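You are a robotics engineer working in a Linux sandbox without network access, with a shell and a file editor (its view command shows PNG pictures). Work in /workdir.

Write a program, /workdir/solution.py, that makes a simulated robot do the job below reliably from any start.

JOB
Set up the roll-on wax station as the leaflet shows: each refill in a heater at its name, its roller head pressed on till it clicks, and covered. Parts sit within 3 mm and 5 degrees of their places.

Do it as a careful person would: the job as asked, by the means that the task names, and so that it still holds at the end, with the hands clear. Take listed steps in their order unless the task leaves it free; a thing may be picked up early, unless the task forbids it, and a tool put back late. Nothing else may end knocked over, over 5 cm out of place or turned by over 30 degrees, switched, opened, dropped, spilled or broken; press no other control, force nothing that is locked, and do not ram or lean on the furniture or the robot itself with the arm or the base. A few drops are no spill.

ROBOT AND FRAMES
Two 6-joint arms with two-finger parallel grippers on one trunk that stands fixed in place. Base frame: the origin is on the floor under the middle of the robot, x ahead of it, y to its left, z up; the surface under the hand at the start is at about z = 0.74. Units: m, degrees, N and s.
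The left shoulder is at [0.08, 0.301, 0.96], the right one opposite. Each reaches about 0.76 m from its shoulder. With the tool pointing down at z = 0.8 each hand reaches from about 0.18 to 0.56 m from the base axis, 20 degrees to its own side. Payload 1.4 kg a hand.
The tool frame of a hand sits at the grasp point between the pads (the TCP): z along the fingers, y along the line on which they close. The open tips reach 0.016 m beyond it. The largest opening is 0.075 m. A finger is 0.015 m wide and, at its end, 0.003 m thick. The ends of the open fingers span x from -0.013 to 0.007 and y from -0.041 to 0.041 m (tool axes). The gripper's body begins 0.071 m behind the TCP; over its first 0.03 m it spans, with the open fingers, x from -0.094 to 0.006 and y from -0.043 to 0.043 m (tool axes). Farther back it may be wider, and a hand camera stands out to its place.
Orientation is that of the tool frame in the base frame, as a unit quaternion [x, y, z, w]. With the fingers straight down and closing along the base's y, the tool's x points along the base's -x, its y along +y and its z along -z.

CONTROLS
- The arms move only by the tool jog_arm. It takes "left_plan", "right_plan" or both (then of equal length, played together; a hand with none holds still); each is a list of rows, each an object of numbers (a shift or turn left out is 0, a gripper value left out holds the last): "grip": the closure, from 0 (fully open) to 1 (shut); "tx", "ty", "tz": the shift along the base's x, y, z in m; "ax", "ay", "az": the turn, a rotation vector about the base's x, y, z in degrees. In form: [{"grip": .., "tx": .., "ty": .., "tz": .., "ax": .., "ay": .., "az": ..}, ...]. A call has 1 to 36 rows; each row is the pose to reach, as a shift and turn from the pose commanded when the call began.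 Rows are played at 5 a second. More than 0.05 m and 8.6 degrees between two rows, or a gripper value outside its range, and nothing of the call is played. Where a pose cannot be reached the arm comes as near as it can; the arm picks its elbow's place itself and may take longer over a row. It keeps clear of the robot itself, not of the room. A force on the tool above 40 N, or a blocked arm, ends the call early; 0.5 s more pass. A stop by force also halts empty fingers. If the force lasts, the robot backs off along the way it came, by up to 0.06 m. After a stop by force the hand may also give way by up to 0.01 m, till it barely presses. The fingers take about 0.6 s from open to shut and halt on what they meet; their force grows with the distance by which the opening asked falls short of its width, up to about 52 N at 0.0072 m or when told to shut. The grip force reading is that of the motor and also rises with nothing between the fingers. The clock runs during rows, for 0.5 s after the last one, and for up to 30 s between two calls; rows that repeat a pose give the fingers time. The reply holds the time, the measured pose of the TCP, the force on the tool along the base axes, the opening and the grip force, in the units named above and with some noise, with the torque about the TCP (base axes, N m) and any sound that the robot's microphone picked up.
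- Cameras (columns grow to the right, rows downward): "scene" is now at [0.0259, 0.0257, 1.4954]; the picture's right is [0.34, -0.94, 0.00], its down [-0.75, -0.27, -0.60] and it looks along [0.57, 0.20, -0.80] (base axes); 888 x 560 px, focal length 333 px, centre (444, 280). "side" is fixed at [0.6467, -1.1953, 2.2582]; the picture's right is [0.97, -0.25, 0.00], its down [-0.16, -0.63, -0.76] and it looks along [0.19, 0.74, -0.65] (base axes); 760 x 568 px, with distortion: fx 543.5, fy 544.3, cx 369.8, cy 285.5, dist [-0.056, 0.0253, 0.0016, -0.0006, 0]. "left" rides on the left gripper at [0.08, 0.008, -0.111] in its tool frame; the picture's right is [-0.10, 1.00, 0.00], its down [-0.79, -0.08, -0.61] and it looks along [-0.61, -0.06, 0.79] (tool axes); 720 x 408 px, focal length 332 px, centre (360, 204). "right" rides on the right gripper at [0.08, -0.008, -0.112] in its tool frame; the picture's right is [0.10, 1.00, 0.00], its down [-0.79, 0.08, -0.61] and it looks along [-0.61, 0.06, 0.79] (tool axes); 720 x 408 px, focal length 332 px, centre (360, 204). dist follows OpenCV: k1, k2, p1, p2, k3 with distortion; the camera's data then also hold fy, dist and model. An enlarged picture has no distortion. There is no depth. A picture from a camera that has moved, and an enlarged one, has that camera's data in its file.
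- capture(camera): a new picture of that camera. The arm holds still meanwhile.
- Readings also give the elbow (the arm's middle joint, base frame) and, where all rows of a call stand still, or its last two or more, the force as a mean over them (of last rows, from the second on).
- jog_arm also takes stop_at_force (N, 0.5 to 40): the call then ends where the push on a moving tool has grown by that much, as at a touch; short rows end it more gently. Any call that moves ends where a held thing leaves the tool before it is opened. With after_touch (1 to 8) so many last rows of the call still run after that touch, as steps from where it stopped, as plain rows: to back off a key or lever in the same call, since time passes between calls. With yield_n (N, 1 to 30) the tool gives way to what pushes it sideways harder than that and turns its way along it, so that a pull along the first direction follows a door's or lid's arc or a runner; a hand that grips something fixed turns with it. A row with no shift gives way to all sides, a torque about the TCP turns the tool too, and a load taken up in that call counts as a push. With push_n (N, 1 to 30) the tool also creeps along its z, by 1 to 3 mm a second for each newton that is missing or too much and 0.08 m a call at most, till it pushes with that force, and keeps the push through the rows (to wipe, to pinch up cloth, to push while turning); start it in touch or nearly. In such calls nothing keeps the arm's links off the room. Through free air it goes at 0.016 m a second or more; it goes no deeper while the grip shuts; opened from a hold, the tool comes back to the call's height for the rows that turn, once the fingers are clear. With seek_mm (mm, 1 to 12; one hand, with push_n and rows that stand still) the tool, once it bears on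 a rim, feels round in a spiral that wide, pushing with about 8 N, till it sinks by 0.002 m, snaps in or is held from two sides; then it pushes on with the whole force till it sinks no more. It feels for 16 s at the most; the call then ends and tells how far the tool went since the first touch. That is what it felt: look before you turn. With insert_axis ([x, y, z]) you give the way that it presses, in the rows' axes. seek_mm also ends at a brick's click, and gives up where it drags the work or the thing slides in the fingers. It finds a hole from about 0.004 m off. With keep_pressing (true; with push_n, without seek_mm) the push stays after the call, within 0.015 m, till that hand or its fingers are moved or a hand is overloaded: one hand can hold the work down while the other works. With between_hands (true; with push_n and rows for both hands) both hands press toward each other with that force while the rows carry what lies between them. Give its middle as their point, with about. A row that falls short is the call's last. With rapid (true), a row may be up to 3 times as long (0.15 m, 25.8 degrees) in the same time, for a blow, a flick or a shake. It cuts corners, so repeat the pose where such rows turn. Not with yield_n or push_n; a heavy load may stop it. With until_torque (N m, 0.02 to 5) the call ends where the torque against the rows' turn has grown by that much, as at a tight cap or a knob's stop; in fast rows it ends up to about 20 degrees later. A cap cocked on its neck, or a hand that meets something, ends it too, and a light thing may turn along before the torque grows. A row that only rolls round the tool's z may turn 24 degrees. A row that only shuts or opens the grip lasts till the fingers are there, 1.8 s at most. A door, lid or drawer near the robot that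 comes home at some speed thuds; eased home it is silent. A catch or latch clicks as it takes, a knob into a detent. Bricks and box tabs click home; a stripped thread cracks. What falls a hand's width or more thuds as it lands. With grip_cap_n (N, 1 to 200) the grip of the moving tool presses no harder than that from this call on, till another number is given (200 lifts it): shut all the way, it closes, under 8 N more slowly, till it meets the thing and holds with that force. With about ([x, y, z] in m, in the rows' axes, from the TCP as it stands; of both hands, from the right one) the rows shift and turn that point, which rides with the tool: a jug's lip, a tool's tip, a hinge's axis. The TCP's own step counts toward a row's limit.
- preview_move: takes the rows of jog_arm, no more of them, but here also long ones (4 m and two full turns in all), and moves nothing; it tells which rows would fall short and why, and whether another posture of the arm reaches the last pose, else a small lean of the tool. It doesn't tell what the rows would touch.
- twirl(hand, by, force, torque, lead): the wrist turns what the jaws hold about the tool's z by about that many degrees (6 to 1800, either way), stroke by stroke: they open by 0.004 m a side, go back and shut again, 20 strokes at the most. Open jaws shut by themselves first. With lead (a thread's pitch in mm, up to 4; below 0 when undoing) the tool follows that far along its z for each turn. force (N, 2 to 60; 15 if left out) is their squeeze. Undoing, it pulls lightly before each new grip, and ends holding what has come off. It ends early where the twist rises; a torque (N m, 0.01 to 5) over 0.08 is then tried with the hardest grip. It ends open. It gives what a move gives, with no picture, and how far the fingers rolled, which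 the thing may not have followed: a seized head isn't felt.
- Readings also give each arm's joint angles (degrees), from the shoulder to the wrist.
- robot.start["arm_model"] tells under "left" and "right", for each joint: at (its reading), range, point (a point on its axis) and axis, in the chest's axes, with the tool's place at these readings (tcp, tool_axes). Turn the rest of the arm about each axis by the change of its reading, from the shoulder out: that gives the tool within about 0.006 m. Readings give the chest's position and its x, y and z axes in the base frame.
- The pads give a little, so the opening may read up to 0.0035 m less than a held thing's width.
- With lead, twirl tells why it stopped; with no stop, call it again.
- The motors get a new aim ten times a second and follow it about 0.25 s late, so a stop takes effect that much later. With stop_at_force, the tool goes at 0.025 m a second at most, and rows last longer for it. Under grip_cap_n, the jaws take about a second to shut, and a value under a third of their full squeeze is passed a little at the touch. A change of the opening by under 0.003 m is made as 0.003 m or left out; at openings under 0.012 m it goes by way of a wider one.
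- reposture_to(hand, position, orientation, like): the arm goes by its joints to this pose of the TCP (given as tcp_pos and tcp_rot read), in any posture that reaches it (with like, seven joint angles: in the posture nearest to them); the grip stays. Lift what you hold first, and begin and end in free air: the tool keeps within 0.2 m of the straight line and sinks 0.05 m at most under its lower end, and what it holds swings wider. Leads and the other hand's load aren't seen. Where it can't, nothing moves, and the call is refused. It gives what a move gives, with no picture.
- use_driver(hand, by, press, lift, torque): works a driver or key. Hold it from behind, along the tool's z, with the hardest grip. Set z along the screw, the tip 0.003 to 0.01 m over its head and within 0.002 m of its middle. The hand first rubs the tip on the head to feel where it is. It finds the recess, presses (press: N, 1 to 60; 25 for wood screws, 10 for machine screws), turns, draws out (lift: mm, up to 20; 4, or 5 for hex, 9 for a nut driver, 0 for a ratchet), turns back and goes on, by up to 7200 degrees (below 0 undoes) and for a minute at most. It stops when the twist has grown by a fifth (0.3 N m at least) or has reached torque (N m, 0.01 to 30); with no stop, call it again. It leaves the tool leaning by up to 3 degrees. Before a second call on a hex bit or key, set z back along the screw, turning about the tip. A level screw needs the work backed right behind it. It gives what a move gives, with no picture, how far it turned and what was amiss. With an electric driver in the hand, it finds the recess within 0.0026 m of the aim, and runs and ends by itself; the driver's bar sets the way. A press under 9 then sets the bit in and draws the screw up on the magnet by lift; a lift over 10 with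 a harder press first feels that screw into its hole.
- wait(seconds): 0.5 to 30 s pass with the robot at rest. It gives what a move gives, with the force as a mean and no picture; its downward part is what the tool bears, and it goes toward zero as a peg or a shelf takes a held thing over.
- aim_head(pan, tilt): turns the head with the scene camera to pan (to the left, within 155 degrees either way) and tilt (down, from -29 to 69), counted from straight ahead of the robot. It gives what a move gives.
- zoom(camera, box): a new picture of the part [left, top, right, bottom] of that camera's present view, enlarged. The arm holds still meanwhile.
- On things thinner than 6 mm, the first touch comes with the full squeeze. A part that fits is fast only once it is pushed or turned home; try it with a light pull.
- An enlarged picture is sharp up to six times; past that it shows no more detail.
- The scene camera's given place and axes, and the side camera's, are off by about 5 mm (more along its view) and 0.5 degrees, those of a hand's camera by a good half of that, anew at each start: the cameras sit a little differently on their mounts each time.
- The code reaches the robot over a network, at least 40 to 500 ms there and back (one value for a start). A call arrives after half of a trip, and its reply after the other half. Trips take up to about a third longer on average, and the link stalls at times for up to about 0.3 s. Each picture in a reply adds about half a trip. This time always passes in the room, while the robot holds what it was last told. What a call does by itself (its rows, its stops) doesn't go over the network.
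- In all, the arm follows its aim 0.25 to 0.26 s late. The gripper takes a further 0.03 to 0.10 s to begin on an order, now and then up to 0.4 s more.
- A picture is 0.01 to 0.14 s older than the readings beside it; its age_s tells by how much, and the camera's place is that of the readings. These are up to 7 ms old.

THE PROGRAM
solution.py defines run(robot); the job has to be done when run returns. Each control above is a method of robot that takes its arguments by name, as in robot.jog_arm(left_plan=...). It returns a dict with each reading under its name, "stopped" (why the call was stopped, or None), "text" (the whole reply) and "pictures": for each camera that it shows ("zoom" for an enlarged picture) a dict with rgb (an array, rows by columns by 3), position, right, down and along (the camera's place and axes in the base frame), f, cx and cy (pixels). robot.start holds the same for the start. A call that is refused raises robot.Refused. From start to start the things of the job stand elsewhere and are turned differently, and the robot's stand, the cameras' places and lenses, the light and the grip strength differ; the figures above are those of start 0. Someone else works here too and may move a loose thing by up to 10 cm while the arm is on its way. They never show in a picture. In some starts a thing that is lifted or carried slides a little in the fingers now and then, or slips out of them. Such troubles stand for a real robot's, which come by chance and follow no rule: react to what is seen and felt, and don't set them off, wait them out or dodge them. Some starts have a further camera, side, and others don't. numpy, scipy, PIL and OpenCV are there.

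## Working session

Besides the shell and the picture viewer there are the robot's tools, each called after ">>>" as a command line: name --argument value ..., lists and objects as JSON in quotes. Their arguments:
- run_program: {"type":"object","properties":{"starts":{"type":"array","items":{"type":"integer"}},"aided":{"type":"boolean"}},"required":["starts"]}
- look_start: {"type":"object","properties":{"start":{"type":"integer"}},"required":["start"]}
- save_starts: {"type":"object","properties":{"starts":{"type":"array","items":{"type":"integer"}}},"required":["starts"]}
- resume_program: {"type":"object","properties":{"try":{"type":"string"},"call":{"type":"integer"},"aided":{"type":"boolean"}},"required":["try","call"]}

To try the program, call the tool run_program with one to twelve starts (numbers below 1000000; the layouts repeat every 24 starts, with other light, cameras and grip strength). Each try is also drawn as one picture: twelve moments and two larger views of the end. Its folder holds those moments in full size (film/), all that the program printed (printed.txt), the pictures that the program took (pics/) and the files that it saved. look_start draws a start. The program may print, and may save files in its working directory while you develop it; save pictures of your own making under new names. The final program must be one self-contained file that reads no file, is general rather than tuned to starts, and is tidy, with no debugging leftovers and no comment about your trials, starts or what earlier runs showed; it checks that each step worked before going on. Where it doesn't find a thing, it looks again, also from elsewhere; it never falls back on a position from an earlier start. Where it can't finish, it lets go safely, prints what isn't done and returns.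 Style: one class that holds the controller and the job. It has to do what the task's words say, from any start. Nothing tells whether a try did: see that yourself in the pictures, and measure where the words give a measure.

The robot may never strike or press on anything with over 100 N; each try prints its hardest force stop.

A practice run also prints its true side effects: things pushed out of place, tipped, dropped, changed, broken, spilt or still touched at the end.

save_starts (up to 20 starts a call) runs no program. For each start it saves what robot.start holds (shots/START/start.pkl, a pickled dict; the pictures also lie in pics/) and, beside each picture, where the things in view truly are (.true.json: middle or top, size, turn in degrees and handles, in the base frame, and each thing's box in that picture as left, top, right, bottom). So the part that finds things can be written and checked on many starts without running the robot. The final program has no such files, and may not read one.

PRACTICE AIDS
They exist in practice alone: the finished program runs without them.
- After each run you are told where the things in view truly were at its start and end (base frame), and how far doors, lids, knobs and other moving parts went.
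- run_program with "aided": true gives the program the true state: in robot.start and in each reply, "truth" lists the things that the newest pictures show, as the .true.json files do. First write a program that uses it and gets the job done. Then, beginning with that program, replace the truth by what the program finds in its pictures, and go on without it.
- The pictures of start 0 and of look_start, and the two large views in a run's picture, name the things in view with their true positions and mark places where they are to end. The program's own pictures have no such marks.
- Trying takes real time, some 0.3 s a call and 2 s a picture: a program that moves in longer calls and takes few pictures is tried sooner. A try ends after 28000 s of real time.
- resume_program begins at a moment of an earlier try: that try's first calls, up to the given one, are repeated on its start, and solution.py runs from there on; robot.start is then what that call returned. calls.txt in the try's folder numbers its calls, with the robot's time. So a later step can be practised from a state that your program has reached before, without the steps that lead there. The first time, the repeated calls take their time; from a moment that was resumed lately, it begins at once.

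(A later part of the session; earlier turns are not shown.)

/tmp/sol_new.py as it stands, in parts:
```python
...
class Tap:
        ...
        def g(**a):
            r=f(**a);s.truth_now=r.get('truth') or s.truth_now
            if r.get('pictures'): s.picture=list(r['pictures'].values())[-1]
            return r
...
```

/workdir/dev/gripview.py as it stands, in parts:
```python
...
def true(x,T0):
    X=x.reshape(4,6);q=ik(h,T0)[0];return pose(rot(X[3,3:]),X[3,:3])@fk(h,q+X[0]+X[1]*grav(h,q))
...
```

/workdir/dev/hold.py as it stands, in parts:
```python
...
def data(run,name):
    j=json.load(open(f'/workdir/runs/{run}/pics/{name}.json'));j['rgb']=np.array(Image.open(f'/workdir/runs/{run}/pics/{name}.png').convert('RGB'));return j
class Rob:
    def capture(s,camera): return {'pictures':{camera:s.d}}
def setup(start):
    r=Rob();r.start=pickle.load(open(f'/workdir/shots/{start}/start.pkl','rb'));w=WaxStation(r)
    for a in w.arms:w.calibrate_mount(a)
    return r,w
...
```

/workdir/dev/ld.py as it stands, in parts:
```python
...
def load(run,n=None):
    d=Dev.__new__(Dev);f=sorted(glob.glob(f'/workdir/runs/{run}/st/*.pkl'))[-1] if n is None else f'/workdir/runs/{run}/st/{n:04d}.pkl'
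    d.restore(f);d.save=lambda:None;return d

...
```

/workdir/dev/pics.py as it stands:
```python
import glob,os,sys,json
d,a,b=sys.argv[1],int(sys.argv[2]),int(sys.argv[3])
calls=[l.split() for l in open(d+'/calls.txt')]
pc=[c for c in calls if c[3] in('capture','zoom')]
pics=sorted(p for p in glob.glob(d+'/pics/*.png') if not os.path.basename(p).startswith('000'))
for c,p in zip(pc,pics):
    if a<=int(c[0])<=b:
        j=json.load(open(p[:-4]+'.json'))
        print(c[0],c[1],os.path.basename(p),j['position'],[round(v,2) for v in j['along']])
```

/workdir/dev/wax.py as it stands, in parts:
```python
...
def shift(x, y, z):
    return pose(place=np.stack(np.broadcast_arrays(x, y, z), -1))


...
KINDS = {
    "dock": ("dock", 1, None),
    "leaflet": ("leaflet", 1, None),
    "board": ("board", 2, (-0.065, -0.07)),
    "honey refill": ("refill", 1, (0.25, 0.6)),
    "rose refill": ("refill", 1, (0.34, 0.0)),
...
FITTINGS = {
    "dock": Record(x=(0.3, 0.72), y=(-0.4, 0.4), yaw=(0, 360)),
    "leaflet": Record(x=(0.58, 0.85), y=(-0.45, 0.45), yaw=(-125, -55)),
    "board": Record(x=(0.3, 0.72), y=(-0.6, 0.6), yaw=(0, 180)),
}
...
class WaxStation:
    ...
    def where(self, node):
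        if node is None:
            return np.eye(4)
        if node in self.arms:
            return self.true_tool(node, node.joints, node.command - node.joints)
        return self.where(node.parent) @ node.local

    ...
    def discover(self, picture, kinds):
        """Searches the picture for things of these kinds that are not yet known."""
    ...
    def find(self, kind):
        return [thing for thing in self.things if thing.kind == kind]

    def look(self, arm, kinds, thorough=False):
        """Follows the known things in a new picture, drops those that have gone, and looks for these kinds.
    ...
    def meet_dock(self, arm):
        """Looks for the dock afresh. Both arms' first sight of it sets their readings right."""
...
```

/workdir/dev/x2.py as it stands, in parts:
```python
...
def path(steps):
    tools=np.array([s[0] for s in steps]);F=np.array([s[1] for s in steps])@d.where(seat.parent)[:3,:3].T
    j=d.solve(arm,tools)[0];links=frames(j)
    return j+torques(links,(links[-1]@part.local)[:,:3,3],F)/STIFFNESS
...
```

```bash
cd /workdir && python3 - <<'E'
import json,glob
T={}
for s in list(range(19))+[115,20,21,22,23]:
    for f in glob.glob(f'shots/{s}/pics/*.true.json'):
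        j=json.load(open(f));j=j if isinstance(j,list) else j.get('things',j)
        for t in j:
            if 'cover' in t['name']:T[(s,tuple(t['centre']))]=t.get('tilt',0)
print(len(T),sorted(T.values()))
E
python3 dev/pics.py runs/063_start115 505 517; python3 dev/pics.py runs/063_start115 4 17 | awk '{print $1,$3}' | tr '\n' ';'
cat > /tmp/c.py <<'E'
__name__='x'
exec(open('/workdir/dev/hold.py').read())
import glob,os
r,w=setup(115);arm=w.arms[0];run='063_start115'
names=sorted((os.path.basename(p)[:-4] for p in glob.glob(f'/workdir/runs/{run}/pics/*.png') if '/000' not in p),key=lambda n:int(n.split('_')[0]))
Q=list(names)
def nxt(**k):
    n=Q.pop(0);d=data(run,n);r.n=n;return {'pictures':{'left':d,'right':d,'zoom':d}}
r.capture=r.zoom=nxt
w.park=lambda a:None;w.aim=lambda *a,**k:True
oi,of=w.identify,w.fit
def ident(p,t,places,colour):
    F=[]
    def fit(*a,**k):
        f=of(*a,**k);F.append(f);return f
    w.fit=fit;b=oi(p,t,places,colour);w.fit=of
    if t.kind=='cover' and b:
        c=w.where(p.arm.camera);g=lambda f:'up%.2f s%.2f m%.0f z%.1f'%((c@f.view)[2,2],f.support,f.merit,f.surprise)
        print(r.n,(c@b.view@shift(0,0,.012))[:3,3].round(3),'BEST',g(b),'|',' ; '.join(g(f) for f in F[-7:] if f))
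    return b
w.identify=ident
w.discover(w.meet_dock(arm),FITTINGS)
while 'left' in Q[0]:
    w.look(arm,FITTINGS if 'left' in Q[1] else KINDS);print('after look',Q[0],[(t.local[:3,3].round(2).tolist(),t.local[2,2].round(1)) for t in w.find('cover')])
    while 'zoom' in Q[0]:Q.pop(0)
E
python3 /tmp/c.py 2>&1 | sed 's/np.float64//g'
```

```text
72 [0, 0, 0, 0, 0, 0, 0, 0, 0, 0, 0, 0, 0, 0, 0, 0, 0, 0, 0, 0, 0, 0, 0, 0, 0, 0, 0, 0, 0, 0, 0, 0, 0, 0, 0, 0, 0, 0, 0, 0, 0, 0, 0, 0, 0, 0, 0, 0, 0, 0, 0, 0, 0, 0, 0, 0, 11, 12, 12, 12, 12, 12, 12, 13, 13, 13, 13, 14, 15, 15, 16, 22]
506 1045.2 553_left.png [0.2685, 0.3818, 0.826] [0.98, 0.21, 0.01]
508 1048.0 555_left.png [0.3001, 0.389, 0.788] [0.98, 0.19, -0.0]
511 1050.5 558_left.png [0.299, 0.3882, 0.7672] [0.98, 0.18, -0.01]
515 1055.5 562_left.png [0.3027, 0.3915, 0.8227] [0.98, 0.2, -0.01]
517 1061.2 564_left.png [0.4127, 0.082, 1.0956] [0.0, -0.02, -1.0]
4 006_left.png;6 009_left.png;8 011_left.png;9 012_zoom.png;10 014_zoom.png;11 015_zoom.png;12 016_zoom.png;13 017_zoom.png;15 020_left.png;16 021_zoom.png;17 022_zoom.png;after look 011_left []
020_left [0.386 0.188 0.745] BEST up0.31 s0.96 m46 z3.5 | up0.31 s0.96 m46 z3.5 ; up-0.04 s0.39 m-21 z1.3 ; up0.14 s0.70 m34 z2.7 ; up0.08 s0.36 m-25 z1.0 ; up0.06 s0.75 m42 z1.5 ; up-0.31 s0.96 m47 z0.4 ; up-0.07 s0.87 m43 z1.6
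021_zoom [0.499 0.183 0.773] BEST up0.03 s0.97 m47 z0.1 | up0.08 s0.96 m47 z0.9 ; up-0.04 s0.73 m38 z0.6 ; up0.15 s0.69 m30 z1.0 ; up0.15 s0.76 m28 z1.5 ; up0.05 s0.89 m45 z0.6 ; up0.03 s0.97 m47 z0.1 ; up-0.06 s0.73 m39 z0.4
022_zoom [0.294 0.293 0.773] BEST up0.01 s0.89 m17 z0.7 | up0.32 s0.77 m12 z2.3 ; up0.11 s0.75 m8 z0.9 ; up-0.12 s0.76 m8 z1.1 ; up-0.00 s0.40 m-4 z0.8 ; up0.01 s0.89 m17 z0.7 ; up-0.28 s0.82 m8 z1.4 ; up-0.01 s0.89 m17 z0.7
022_zoom [0.397 0.177 0.724] BEST up0.24 s0.95 m46 z0.9 | up0.08 s0.73 m38 z4.2 ; up0.95 s0.74 m31 z3.1 ; up-0.29 s0.64 m16 z3.6 ; up0.94 s0.86 m41 z3.2 ; up0.24 s0.95 m46 z0.9 ; up-0.89 s0.82 m56 z1.4 ; up-0.24 s0.95 m46 z0.9
after look 033_zoom []
```

```bash
cd /workdir; ls; ls src dev dev/bak; cmp solution.py dev/bak/final_063.py && echo same; wc -l src/*
```

```text
dev
pics
runs
shots
solution.py
src
start0
dev:
__pycache__
bak
bundle.py
bundle2.py
chain.py
collect_survey.py
depth.py
det.py
dim.json
dockmove.py
drift.py
drops.py
ed.py
final.py
fkfit.py
fkfit2.py
fkfit3.py
fkfit4.py
fr.py
gripview.py
held.py
hold.py
holdbench.py
holdcases.json
holdsum.py
inhand.py
kinfit.py
knocks.py
lagfit.py
lagfit2.py
ld.py
lib0.py
ls.py
mk.py
mont.py
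moved.py
moves.py
off0.py
off1.pkl
off1.py
off2.py
off3.py
off4.py
off5.py
off6.py
off7.py
off8.py
p1.py
p2.py
p3.py
p4.py
p5.py
p6.py
patch_old.py
pics.py
pl.py
press.py
rate.py
ready.py
recon.py
replan.py
resume.txt
roll.py
room.py
seen2.py
sheet.py
show.py
skew.py
slide.py
stuck.py
tail.py
tol.py
tries.py
variants.py
vis0.py
wax.py
x0.py
x1.py
x2.py
x2h.py
x3.py
x4.py
x5.py
x6.py
x7.py
xl.sh

dev/bak:
ctx10a
ctx11a
ctx11b
ctx12
ctx12_dev.py
ctx13
ctx4
ctx6a
ctx7a
ctx8a
ctx9a
final_031.py
final_045.py
final_055.py
final_057.py
final_063.py
offcentre

src:
a_geometry.py
b_arm.py
c_shapes.py
d_picture.py
e_0class.py
e_filter.py
e_seeing.py
f_motion.py
g_plan.py
h_job.py
i_insert.py
j_run.py
same
    90 src/a_geometry.py
   101 src/b_arm.py
   281 src/c_shapes.py
   249 src/d_picture.py
    22 src/e_0class.py
   103 src/e_filter.py
   393 src/e_seeing.py
   236 src/f_motion.py
   165 src/g_plan.py
    95 src/h_job.py
   124 src/i_insert.py
   200 src/j_run.py
  2059 total
```

```bash
cd /workdir; grep -n "cover_axis\|cover_turns\|turn_over\|def reconsider\|def identify\|def forget\|def adopt\|MOST_SETBACKS" src/*
```

```text
src/a_geometry.py:21:MOST_SETBACKS = 7   # for one part
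src/e_0class.py:8:        self.searching, self.clicked, self.cover_axis, self.cover_turns = True, False, UP, 0
src/e_seeing.py:135:    def identify(self, picture, thing, places, colour):
src/e_seeing.py:156:            axis = self.cover_axis if thing.kind == "cover" else 0.3 * UP
src/e_seeing.py:245:    def reconsider(self, picture, part):
src/e_seeing.py:268:    def adopt(self, picture, thing, fit):
src/e_seeing.py:284:            self.cover_axis = UP
src/e_seeing.py:288:    def forget(self, thing):
src/e_seeing.py:292:            self.cover_axis = thing.local[:3, 2]
src/i_insert.py:55:                self.turn_over(part)
src/i_insert.py:62:    def turn_over(self, cover):
src/i_insert.py:64:        self.cover_turns += 1
src/i_insert.py:65:        self.put(cover, cover.parent, cover.local @ cover.shape.lookalikes[self.cover_turns % 2])
src/j_run.py:180:                    if seat.setbacks > MOST_SETBACKS:
```

```bash
cd /workdir; cat src/e_0class.py src/e_seeing.py
```

```text
class WaxStation:
    """Controller and job."""

    def __init__(self, robot):
        self.robot = robot
        self.covariance = np.zeros((0, 0))
        self.things, self.spare, self.shunned, self.stacks, self.seats = [], [], [], ([], [], []), {}
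        self.searching, self.clicked, self.cover_axis, self.cover_turns = True, False, UP, 0
        self.arms = [self.new_arm("left", 1), self.new_arm("right", -1)]

    def new_arm(self, name, side):
        start, base = self.robot.start, shift(0.06, 0.3 * side, 0.96)
        tool, data = self.read_tool(name, start), start["pictures"][name]
        joints = inverse(inv(base) @ tool)[0]
        rest = shift(0.24, 0.14 * side, 0.08) @ turn(2, radians(-27 * side)) @ turn(1, radians(-45)) @ DOWN
        arm = Record(key=object(), name=name, side=side, base=base, joints=joints, command=joints.copy(),
                     rest=inverse(rest)[0], error=ARM_ERROR.copy(), slots=self.new_slots(np.diag(ARM_DOUBT ** 2)),
                     opening=start[f"{name}_gripper_width"], load=None, mount=inv(tool) @ camera_pose(data), greys=[],
                     lens=lens_of(data), adrift=False, angles=start[f"{name}_joint angles"])
        arm.camera = self.new_node(arm, arm.mount, spread(np.array([2, 2, 3]), 0.25))
        return arm

    # Seeing

    def photograph(self, arm, thing=None):
        """A picture from the hand's camera, enlarged around the thing if one is given."""
        if thing is None:
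            data = self.robot.capture(camera=arm.name)["pictures"][arm.name]
        else:
            middle = apply(inv(self.where(arm.camera)) @ self.where(thing), thing.shape.middle[None])[0]
            half = arm.lens.size / 2 * np.clip((norm(thing.shape.half) + 0.03) / middle[2] * 2, 0.2, 1)
            centre = np.clip(project(arm.lens, middle), half, arm.lens.size - half)
            frame = np.r_[centre - half, centre + half].round().astype(int).tolist()
            data = self.robot.zoom(camera=arm.name, box=frame)["pictures"]["zoom"]
        self.take_reading(arm, camera_pose(data) @ inv(arm.mount))
        picture = make_picture(data)
        if len(arm.greys) < 3 and thing is None:
            lit = picture.tone[picture.tone[..., 0] > 4.6][::97]
            arm.greys.append(lit[norm(lit[:, 1:] - np.median(lit[:, 1:], 0), axis=1) < 0.1])
        picture.arm, picture.neutral = arm, np.median(np.vstack(arm.greys), 0)
        picture.seen, picture.thorough = [], False
        return picture

    def sight_test(self, arm, thing, view):
        """A test of which points around a thing with this view are hidden neither by other things nor by the arms."""
        back, second = inv(self.where(arm.camera)), self.other(arm)
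        blockers = [(finger_model(round(each.opening, 3)).screens, back @ self.where(each)) for each in self.arms]
        middle = apply(view, thing.shape.middle[None])[0]
        for other in self.things:
            if other is not thing and other.kind != "board" and not other.lost:
                place = back @ self.where(other)
                theirs = apply(place, other.shape.middle[None])[0]
                sight = np.clip(theirs @ middle / (middle @ middle), 0, 1) * middle
                if norm(theirs - sight) < norm(thing.shape.half) + norm(other.shape.half):
                    blockers.append((other.shape.hulls, place))
        centres, radii = self.balls(second, second.joints, second.opening)
        centres, radii = apply(back, centres[radii > 0]), radii[radii > 0]
        return lambda points: unblocked(points, blockers) & past_balls(points, centres, radii)

    def fit(self, picture, thing, slack=0, leeway=None):
        """Matches the thing where it is expected, give or take the slack."""
        view, slopes = self.relative(thing, picture.arm.camera)
        if apply(view, thing.shape.corners)[:, 2].min() < 0.02:
            return None
        share = thing.shape.roughness * MM / thing.shape.half[:2].mean()
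        sight = view[:3, 3] @ view[:3, :3] + thing.shape.middle
        noise = self.wobble(thing, thing, thing.shape.roughness, np.degrees(1.1 * share))
        noise[:3, :3] += np.outer(sight, sight) * share ** 2
        if thing.parent is picture.arm and not np.any(slack):
            noise += self.wobble(thing, thing.parent, 0.1, (0.1, 4, 0.1))
        doubt = slopes @ (self.covariance + slack) @ slopes.T + noise
        fit = match(picture, thing.shape, view, doubt if leeway is None else leeway, view, doubt,
                    self.sight_test(picture.arm, thing, view))
        if fit:
            fit.noise, fit.slack = noise, slack
        return fit

    def accept(self, picture, thing, fit):
        self.covariance += fit.slack
        self.absorb(thing, picture.arm.camera, fit.view, fit.doubt, fit.noise)
        picture.seen.append(thing)
        thing.lost = False

    def slack(self, thing, arm):
        """How far a thing may have been nudged or may have slid in the fingers, and the arms may be off."""
        camera = self.widened(arm.slots[REMAINDER], np.diag(2 * ARM_DOUBT[REMAINDER]) ** 2)
        if thing.parent is arm:
            return self.widened(thing.slots, self.wobble(thing, arm, (7, 0.5, 7), (1, 12, 1)))
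        if thing.parent in self.arms:
            return (self.widened(thing.slots, self.wobble(thing, thing.parent, (2, 0.5, 2), (1, 8, 1)))
                    + self.widened(thing.parent.slots[DRIFT], np.eye(3) * 0.006 ** 2))
        if thing.parent:
            return camera + self.tipping(thing) + self.widened(thing.slots, self.wobble(thing, thing, 0.5, 0.7))
        nudge = ((4, 4, 0.5), (0.1, 0.1, 2)) if thing.kind in FITTINGS else (4, (4, 4, 6))
        return camera + self.widened(thing.slots, self.wobble(thing, None, *nudge))

    def track(self, picture):
        """Updates all known things from the picture, and marks those that are not where they were."""
        low = self.where(picture.arm.camera)[2, 3] < TABLE + 0.12
        for thing in sorted(self.things, key=lambda each: (each.parent is not picture.arm, -norm(each.shape.half))):
            large = thing.kind in FITTINGS
            fit = thing.kind != "leaflet" and not (large and low) and self.fit(picture, thing)
            if not fit or (fit.shown < 0.25 and (fit.support < 0.88 or fit.surprise > 3 or not thing.parent)):
                continue
            in_view = fit.shown > (0.25 if thing.parent in self.arms else 0.3 + 0.1 * large)
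            if in_view and (fit.support < 0.88 or fit.surprise > 4):
                wider = self.fit(picture, thing, self.slack(thing, picture.arm))
                least = 0.82 if large or thing.parent is picture.arm else 0.72
                if wider and wider.support > max(least, fit.support + (0.06 if fit.surprise < 4.5 else -0.02)):
                    fit = wider
                if thing.parent is picture.arm and thing.shape.half[2] > 0.03:
                    fit = self.regain(picture, thing, fit)
            if fit.support > 0.72 and fit.surprise < 5:
                self.accept(picture, thing, fit)
            elif fit.shown > 0.5 and fit.support < 0.5:
                thing.lost = True
        return picture

    def regain(self, picture, part, fit):
        """The best match for a long part that may have slid in the fingers.

        Where the given match is poor, all ways of holding the part are tried. Its long edges fit wherever it is
        along its length, so the places along that are always compared.
        """
        before = part.local  #D
        if fit.support < 0.72:
            slides = np.arange(-60, 61, 12) * MM
            x, z, angle = np.reshape(np.meshgrid(slides, slides, radians(np.arange(-60, 61, 20))), (3, -1))
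            holds = PADS @ turn(1, angle) @ shift(x, 0, z) @ inv(PADS) @ part.local
            fit = self.better_hold(picture, part, holds, fit, max(0.74, fit.support + 0.15))
        holds = picture.arm.camera.local @ fit.view @ shift(0, 0, np.arange(-60, 61, 4) * MM)
        fit = self.better_hold(picture, part, holds, fit, 0.74)
        part.local is before or self.note("regain", part.kind, "%.2f %.2f" % (fit.support, fit.shown), offset(inv(picture.arm.camera.local @ fit.view) @ PADS, inv(before) @ PADS) * np.repeat([1000, 57], 3), self.truth_of(part))  #D
        return fit

    def better_hold(self, picture, part, holds, fit, support):
        """Gives a held part the one of these holds that matches best, if that is clearly better than the fit."""
        choices = [(self.hold_merit(picture, part, fit) + 4, part.local, fit)]
        beyond = abs((inv(holds) @ PADS)[:, :3, 3] - part.shape.middle) - part.shape.half
        for hold in holds[beyond.max(1) < 0.008]:
            part.local = hold
            rival = self.fit(picture, part, self.slack(part, picture.arm))
            if rival and rival.support > support and rival.shown > 0.4 and rival.surprise < 5:
                choices.append((self.hold_merit(picture, part, rival), hold, rival))
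        _, part.local, fit = max(choices, key=lambda each: each[0])
        return fit

    def hold_merit(self, picture, part, fit):
        """The merit of a match, less the millimetres of the part's length that show another hue than the rest."""
        points = apply(fit.view, np.outer(np.arange(0.004, 2 * part.shape.half[2] - 0.01, MM), UP))
        pixels = project(picture, points)
        shown = within(picture, pixels) & self.sight_test(picture.arm, part, fit.view)(points)
        columns, rows = pixels[shown].astype(int).T
        hues = picture.tone[rows, columns, 1:]
        return fit.merit - (len(hues) and (norm(hues - np.median(hues, 0), axis=1) > 0.18).sum())

    def identify(self, picture, thing, places, colour):
        """The best match for the thing among these places and their lookalikes. The thing is put there."""
        shape, before, camera, fits = thing.shape, thing.local, self.where(picture.arm.camera), []
        loose = ((40, 40, 0.3), (0.05, 0.05, 30)) if thing.kind in FITTINGS else ((30, 30, 6), (9, 9, 20))

        def attempt(place):
            self.put(thing, None, place)
            fit = self.fit(picture, thing, self.widened(thing.slots, self.wobble(thing, None, *loose)),
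                           self.wobble(thing, None, min(55 * norm(shape.half) + 1, 8), 3))
            if fit and fit.surprise < 5:
                covered, fit.start = silhouette(picture, shape, fit.view) > 0, place
                if colour[covered].sum() > 0.15 * covered.sum() * fit.shown:
                    fits.append(fit)

        for place in places:
            attempt(place)
        best = max(fits, key=lambda fit: fit.merit * (1 - 0.5 * leaning(shape, camera @ fit.view) ** 2), default=None)
        if best and shape.lookalikes:
            del fits[:]
            for lookalike in shape.lookalikes:
                attempt(camera @ best.view @ lookalike)
            axis = self.cover_axis if thing.kind == "cover" else 0.3 * UP
            best = max(fits + [best], key=lambda fit: fit.support + 0.1 * fit.start[:3, 2] @ axis)
        self.put(thing, None, best.start if best else before)
        return best

    def open_ground(self, picture, kind):
        """Marks the pixels where a thing of this kind may show: in the work area, and not behind something known."""
        camera = self.where(picture.arm.camera)
        pixels = np.moveaxis(np.mgrid[:picture.size[1]:4, :picture.size[0]:4][::-1], 0, -1)
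        rays = np.dstack([pixels - picture.centre, np.full(pixels.shape[:2], picture.focal)]) / picture.focal
        sights = rays @ camera[:3, :3].T
        ground = camera[:3, 3] + sights * (camera[2, 3] - TABLE - 0.03) / np.maximum(-sights[..., 2:], 0.01)
        steep = unit(sights)[..., 2] < -0.45
        free = steep & (abs(ground[..., :2] - [0.5, 0]) < [0.3, 0.7]).all(-1) | (kind in FITTINGS)
        fingers = [(finger_model(round(picture.arm.opening, 3)).screens, inv(picture.arm.camera.local))]
        free &= unblocked(rays.reshape(-1, 3) * 0.3, fingers).reshape(free.shape)
        picture.open = cv2.resize(free.astype("u1"), tuple(picture.size), interpolation=cv2.INTER_NEAREST) > 0
        for thing in self.things:
            beneath = thing.kind == "board" or (thing.kind == "dock" and KINDS[kind][2] and kind != "board")
            if not beneath and not thing.lost:
                picture.open &= silhouette(picture, thing.shape, inv(camera) @ self.where(thing)) == 0

    def missing(self, kind):
        return KINDS[kind][1] - sum(thing.kind == kind for thing in self.things)

    def new_thing(self, kind):
        thing = self.spare.pop() if self.spare else self.new_node(None, np.eye(4), spread(1, 1))
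        thing.kind, thing.shape, thing.lost, thing.penalty = kind, SHAPES[KINDS[kind][0]], False, np.zeros((2, 1))
        return thing

    def discover(self, picture, kinds):
        """Searches the picture for things of these kinds that are not yet known."""
        for kind in filter(self.missing, kinds):
            colour, tried = colour_map(picture, KINDS[kind][2]), np.zeros(picture.size[::-1], "u1")
            for _ in range(8):
                thing = self.new_thing(kind)
                self.open_ground(picture, kind)
                if kind in FITTINGS:
                    found = more = self.spot_fitting(picture, thing, colour, tried)
                else:
                    found, more = self.spot_part(picture, thing, colour, tried)
                if not found:
                    self.spare.append(thing)
                if not more or not self.missing(kind):
                    break

    def spot_fitting(self, picture, thing, colour, tried):
        camera = self.where(picture.arm.camera)
        for other in self.find(thing.kind):
            tried |= silhouette(picture, other.shape, inv(camera) @ self.where(other)) * (other is not thing)
        colour, bounds = colour * picture.open * (tried == 0), FITTINGS[thing.kind]
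        if thing.lost:
            (x, y), yaw = thing.local[:2, 3], np.degrees(untwist(thing.local)[5])
            bounds = Record(x=(x - 0.13, x + 0.13), y=(y - 0.13, y + 0.13), yaw=(yaw - 45, yaw + 45))
        places = scan(picture, camera, thing.shape, colour, bounds)
        return self.adopt(picture, thing, self.identify(picture, thing, places, colour))

    def spot_part(self, picture, thing, colour, tried):
        """Tries the likeliest patch of colour, then an enlarged picture of it. Tells: found, and worth going on."""
        arm, camera = picture.arm, self.where(picture.arm.camera)
        size = picture.focal * norm(thing.shape.half) / (camera[2, 3] - TABLE) * 0.8
        scale = max(1, size / 10)
        edges = norm(np.gradient(picture.tone[..., 0]), axis=0) > 0.03
        layers = [colour * picture.open, colour, edges & picture.open, picture.open & (tried == 0)]
        layers = cv2.resize(np.dstack(layers).astype("f4"), None, fx=1 / scale, fy=1 / scale,
                            interpolation=cv2.INTER_AREA)
        patch, _, busy, _ = cv2.split(cv2.GaussianBlur(layers, (0, 0), 0.4 * size / scale,
                                                       borderType=cv2.BORDER_CONSTANT))
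        around = cv2.GaussianBlur(layers[..., 1], (0, 0), 1.2 * size / scale)
        mass = layers[..., 3] * (patch - 0.4 * around) * np.minimum(busy / 0.15, 1)
        if mass.max() < 0.12:
            return False, False
        seed = (np.array(np.unravel_index(mass.argmax(), mass.shape)[::-1]) + 0.5) * scale
        cv2.circle(tried, seed.astype(int).tolist(), int(0.9 * size), 1, -1)
        colour = colour * picture.open
        fit = self.identify(picture, thing, self.places_under(picture, thing, colour, seed), colour)
        if not fit or fit.support < 0.7 or fit.shown < 0.55:
            return False, True
        shot = self.photograph(arm, thing)
        shot.thorough = picture.thorough
        return self.adopt(shot, thing, self.recognise(shot, thing, camera @ fit.view)), True

    def recognise(self, picture, thing, place):
        """The best match for a part that lies about at this place, in whatever way."""
        self.open_ground(picture, thing.kind)
        colour = colour_map(picture, KINDS[thing.kind][2]) * picture.open
        seed = project(picture, apply(inv(self.where(picture.arm.camera)) @ place, thing.shape.middle[None]))[0]
        return self.identify(picture, thing, [place] + self.places_under(picture, thing, colour, seed), colour)

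    def reconsider(self, picture, part):
        """Makes sure that a loose part does not fit the picture clearly better when it is taken to lie otherwise."""
        fit, rival = self.fit(picture, part), self.new_thing(part.kind)
        part.lost = True
        better = fit and self.recognise(picture, rival, part.local)
        self.note("reconsider", part.kind, fit and better and "%.2f/%.2f m%.0f > %.2f/%.2f m%.0f c%.2f dz%.2f" % (fit.support, fit.shown, fit.merit, better.support, better.shown, better.merit, better.contrast, fit.view[:3, 2] @ better.view[:3, 2]))  #D
        if (better and better.support > fit.support + 0.05 and better.merit > fit.merit and fit.support < 0.86
                and self.adopt(picture, rival, better)):
            self.forget(part)
            raise Setback(f"the {part.kind} lies otherwise than it seemed")
        part.lost = False
        self.spare.append(rival)

    def places_under(self, picture, thing, colour, seed):
        """Where a part under the seed pixel may lie: on the table, or on the dock if that is behind it."""
        camera, floors = self.where(picture.arm.camera), [TABLE + 0.004]
        for dock in self.find("dock"):
            covered = silhouette(picture, dock.shape, inv(camera) @ dock.local)
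            if covered[tuple(seed.clip(0, picture.size - 1).astype(int)[::-1])]:
                floors.append(TABLE + 2 * dock.shape.half[2])
        ways = np.concatenate([thing.shape.lying] + [LEANING] * picture.thorough)
        return [place for floor in floors for place in sweep(picture, camera, thing.shape, colour, seed, floor, ways)]

    def adopt(self, picture, thing, fit):
        """Takes a match for a thing if it is good enough and leaves the room of the others to them."""
        if not fit:
            return False
        middle = apply(self.where(picture.arm.camera) @ fit.view, thing.shape.middle[None])[None]
        riders = sum(self.stacks, []) if thing.kind == "dock" else []
        others = [(self.where(other) @ frame, half) for other in self.things for frame, half in other.shape.boxes
                  if (other.kind == "board") == (thing.kind == "board") and not other.lost and other not in riders]
        least = look_up(PROOF, thing.kind)
        self.note("adopt?", thing.kind, np.round(middle[0, 0] * 100), "%.2f %.2f c%.2f up%.1f m%.0f" % (fit.support, fit.shown, fit.contrast, thing.local[2, 2], fit.merit))  #D
        if (fit.support < least.support - 0.07 * thing.lost or fit.shown < least.shown - 0.4 * thing.lost
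                or fit.contrast < least.contrast or fit.merit < least.merit or (gaps_to(others, middle) < 0.005).any()):
            return False
        if thing not in self.things:
            self.things.append(thing)
        if thing.kind == "cover":
            self.cover_axis = UP
        self.accept(picture, thing, fit)
        return True

    def forget(self, thing):
        self.things.remove(thing)
        self.spare.append(thing)
        if thing.kind == "cover":
            self.cover_axis = thing.local[:3, 2]

    def find(self, kind):
        return [thing for thing in self.things if thing.kind == kind]

    def look(self, arm, kinds, thorough=False):
        """Follows the known things in a new picture, drops those that have gone, and looks for these kinds.

        A thorough look also finds parts that lean on something.
        """
        picture = self.track(self.photograph(arm))
        picture.thorough = thorough
        for thing in list(self.things):
            if thing.lost and thing.parent is None and thing.kind != "dock":
                self.forget(thing)
        self.discover(picture, kinds)

    def calibrate_mount(self, arm):
        """Finds where the camera sits on the hand, from the fingertips in its first picture."""
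        fingers = self.new_node(arm, np.eye(4), spread(0.6, 0.05), shape=finger_model(round(arm.opening, 3)))
        view, slopes = self.relative(fingers, arm.camera)
        doubt = slopes @ self.covariance @ slopes.T + spread(0.1, 0.01)
        data = self.robot.start["pictures"][arm.name]
        fit = match(make_picture(data), fingers.shape, view, doubt, view, doubt, lambda points: True)
        if fit and fit.support > 0.8:
            self.absorb(fingers, arm.camera, fit.view, fit.doubt, spread(0.1, 0.01))

    def lookout(self, point):
        """The arm to look at a point with: the one on its side, unless what that holds is in the way."""
        arm = self.arms[int(point[1] < 0)]
        return self.other(arm) if arm.load else arm

    def dock_views(self, arm, point):
        """Pictures of the place where the dock is looked for, each from somewhere else."""
        earlier = []
        self.park(self.other(arm))
        for step in ((-3, 0), (0, 0), (3, 0), (0, -8), (0, 8), (-3, 0), (0, -16), (0, 16), (0, 0)):
            if self.aim(arm, np.r_[point[:2] + np.array(step) / 100, TABLE], 0.45, earlier):
                yield self.photograph(arm)
        raise Setback("the dock is not to be seen")

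    def meet_dock(self, arm):
        """Looks for the dock afresh. Both arms' first sight of it sets their readings right."""
        known = self.find("dock")
        for picture in self.dock_views(arm, known[0].local[:2, 3] if known else np.array([0.5, 0])):
            others, self.things = self.things, []
            self.discover(picture, ["dock"])
            found, self.things = self.things, others + self.things
            if found:
                if known:
                    self.assume(found[0], known[0], np.eye(4), spread(0.05, 0.02))
                    self.forget(found[0])
                return self.track(picture)

    def follow_dock(self, dock):
        """Finds a dock that has been moved, with all that stands in it."""
        before, riders = dock.local, sum(self.stacks, [])
        for picture in self.dock_views(self.lookout(before[:2, 3]), before[:2, 3]):
            for thing in riders + [dock]:
                thing.lost = True
            self.open_ground(picture, "dock")
            for thing in riders:
                thing.lost = False
            if self.spot_fitting(picture, dock, colour_map(picture, None), np.zeros(picture.size[::-1], "u1")):
                return self.track(picture)
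            self.put(dock, None, before)
            self.loosen(dock, self.wobble(dock, None, 3, (0.1, 0.1, 1)))

    def survey(self):
        """Looks over the table until everything is found."""
        for arm in self.arms:
            self.calibrate_mount(arm)
            self.park(arm)
        for arm in self.arms:
            self.discover(self.meet_dock(arm), FITTINGS)
            earlier = []
            if self.missing("leaflet") and self.aim(arm, (0.76, self.find("dock")[0].local[1, 3], 0.82), 0.62, earlier):
                self.look(arm, FITTINGS)
            for point, reach in (((0.5, 0.3 * arm.side, TABLE), 0.42), ((0.42, 0.3 * arm.side, TABLE), 0.36)):
                if self.aim(arm, point, reach, earlier):
                    self.look(arm, KINDS)
            self.park(arm)
        self.search([kind for kind in KINDS if kind != "leaflet"])

    def search(self, kinds, near=None):
        """Looks from ever new places until these things are found, first around a point if one is given."""
        points = [(0.4, 0.2), (0.58, 0.3), (0.4, 0.42), (0.55, 0.12), (0.4, -0.2), (0.55, -0.35), (0.38, -0.42),
                  (0.38, 0), (0.62, -0.1), (0.6, 0.48), (0.45, -0.55)]
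        if near is None:
            family = [self.where(thing)[:2, 3] for thing in self.things if thing.parent is None
                      and any(self.missing(kind) and kind.split()[-1] in thing.kind for kind in kinds)]
            near = np.mean(family or [(0.5, 0)], 0)
        earlier, self.searching = [], True
        for point in [near[:2]] * 3 + sorted(points, key=lambda point: norm(point - near[:2])) * 2:
            if not any(map(self.missing, kinds)):
                break
            arm = self.arms[int(point[1] < -0.02)]
            self.park(self.other(arm))
            if any(self.aim(arm, (*point, TABLE + 0.03), reach, earlier, 20) for reach in (0.34, 0.42)):
                self.look(arm, KINDS, thorough=len(earlier) > 1)
        self.searching = False
```

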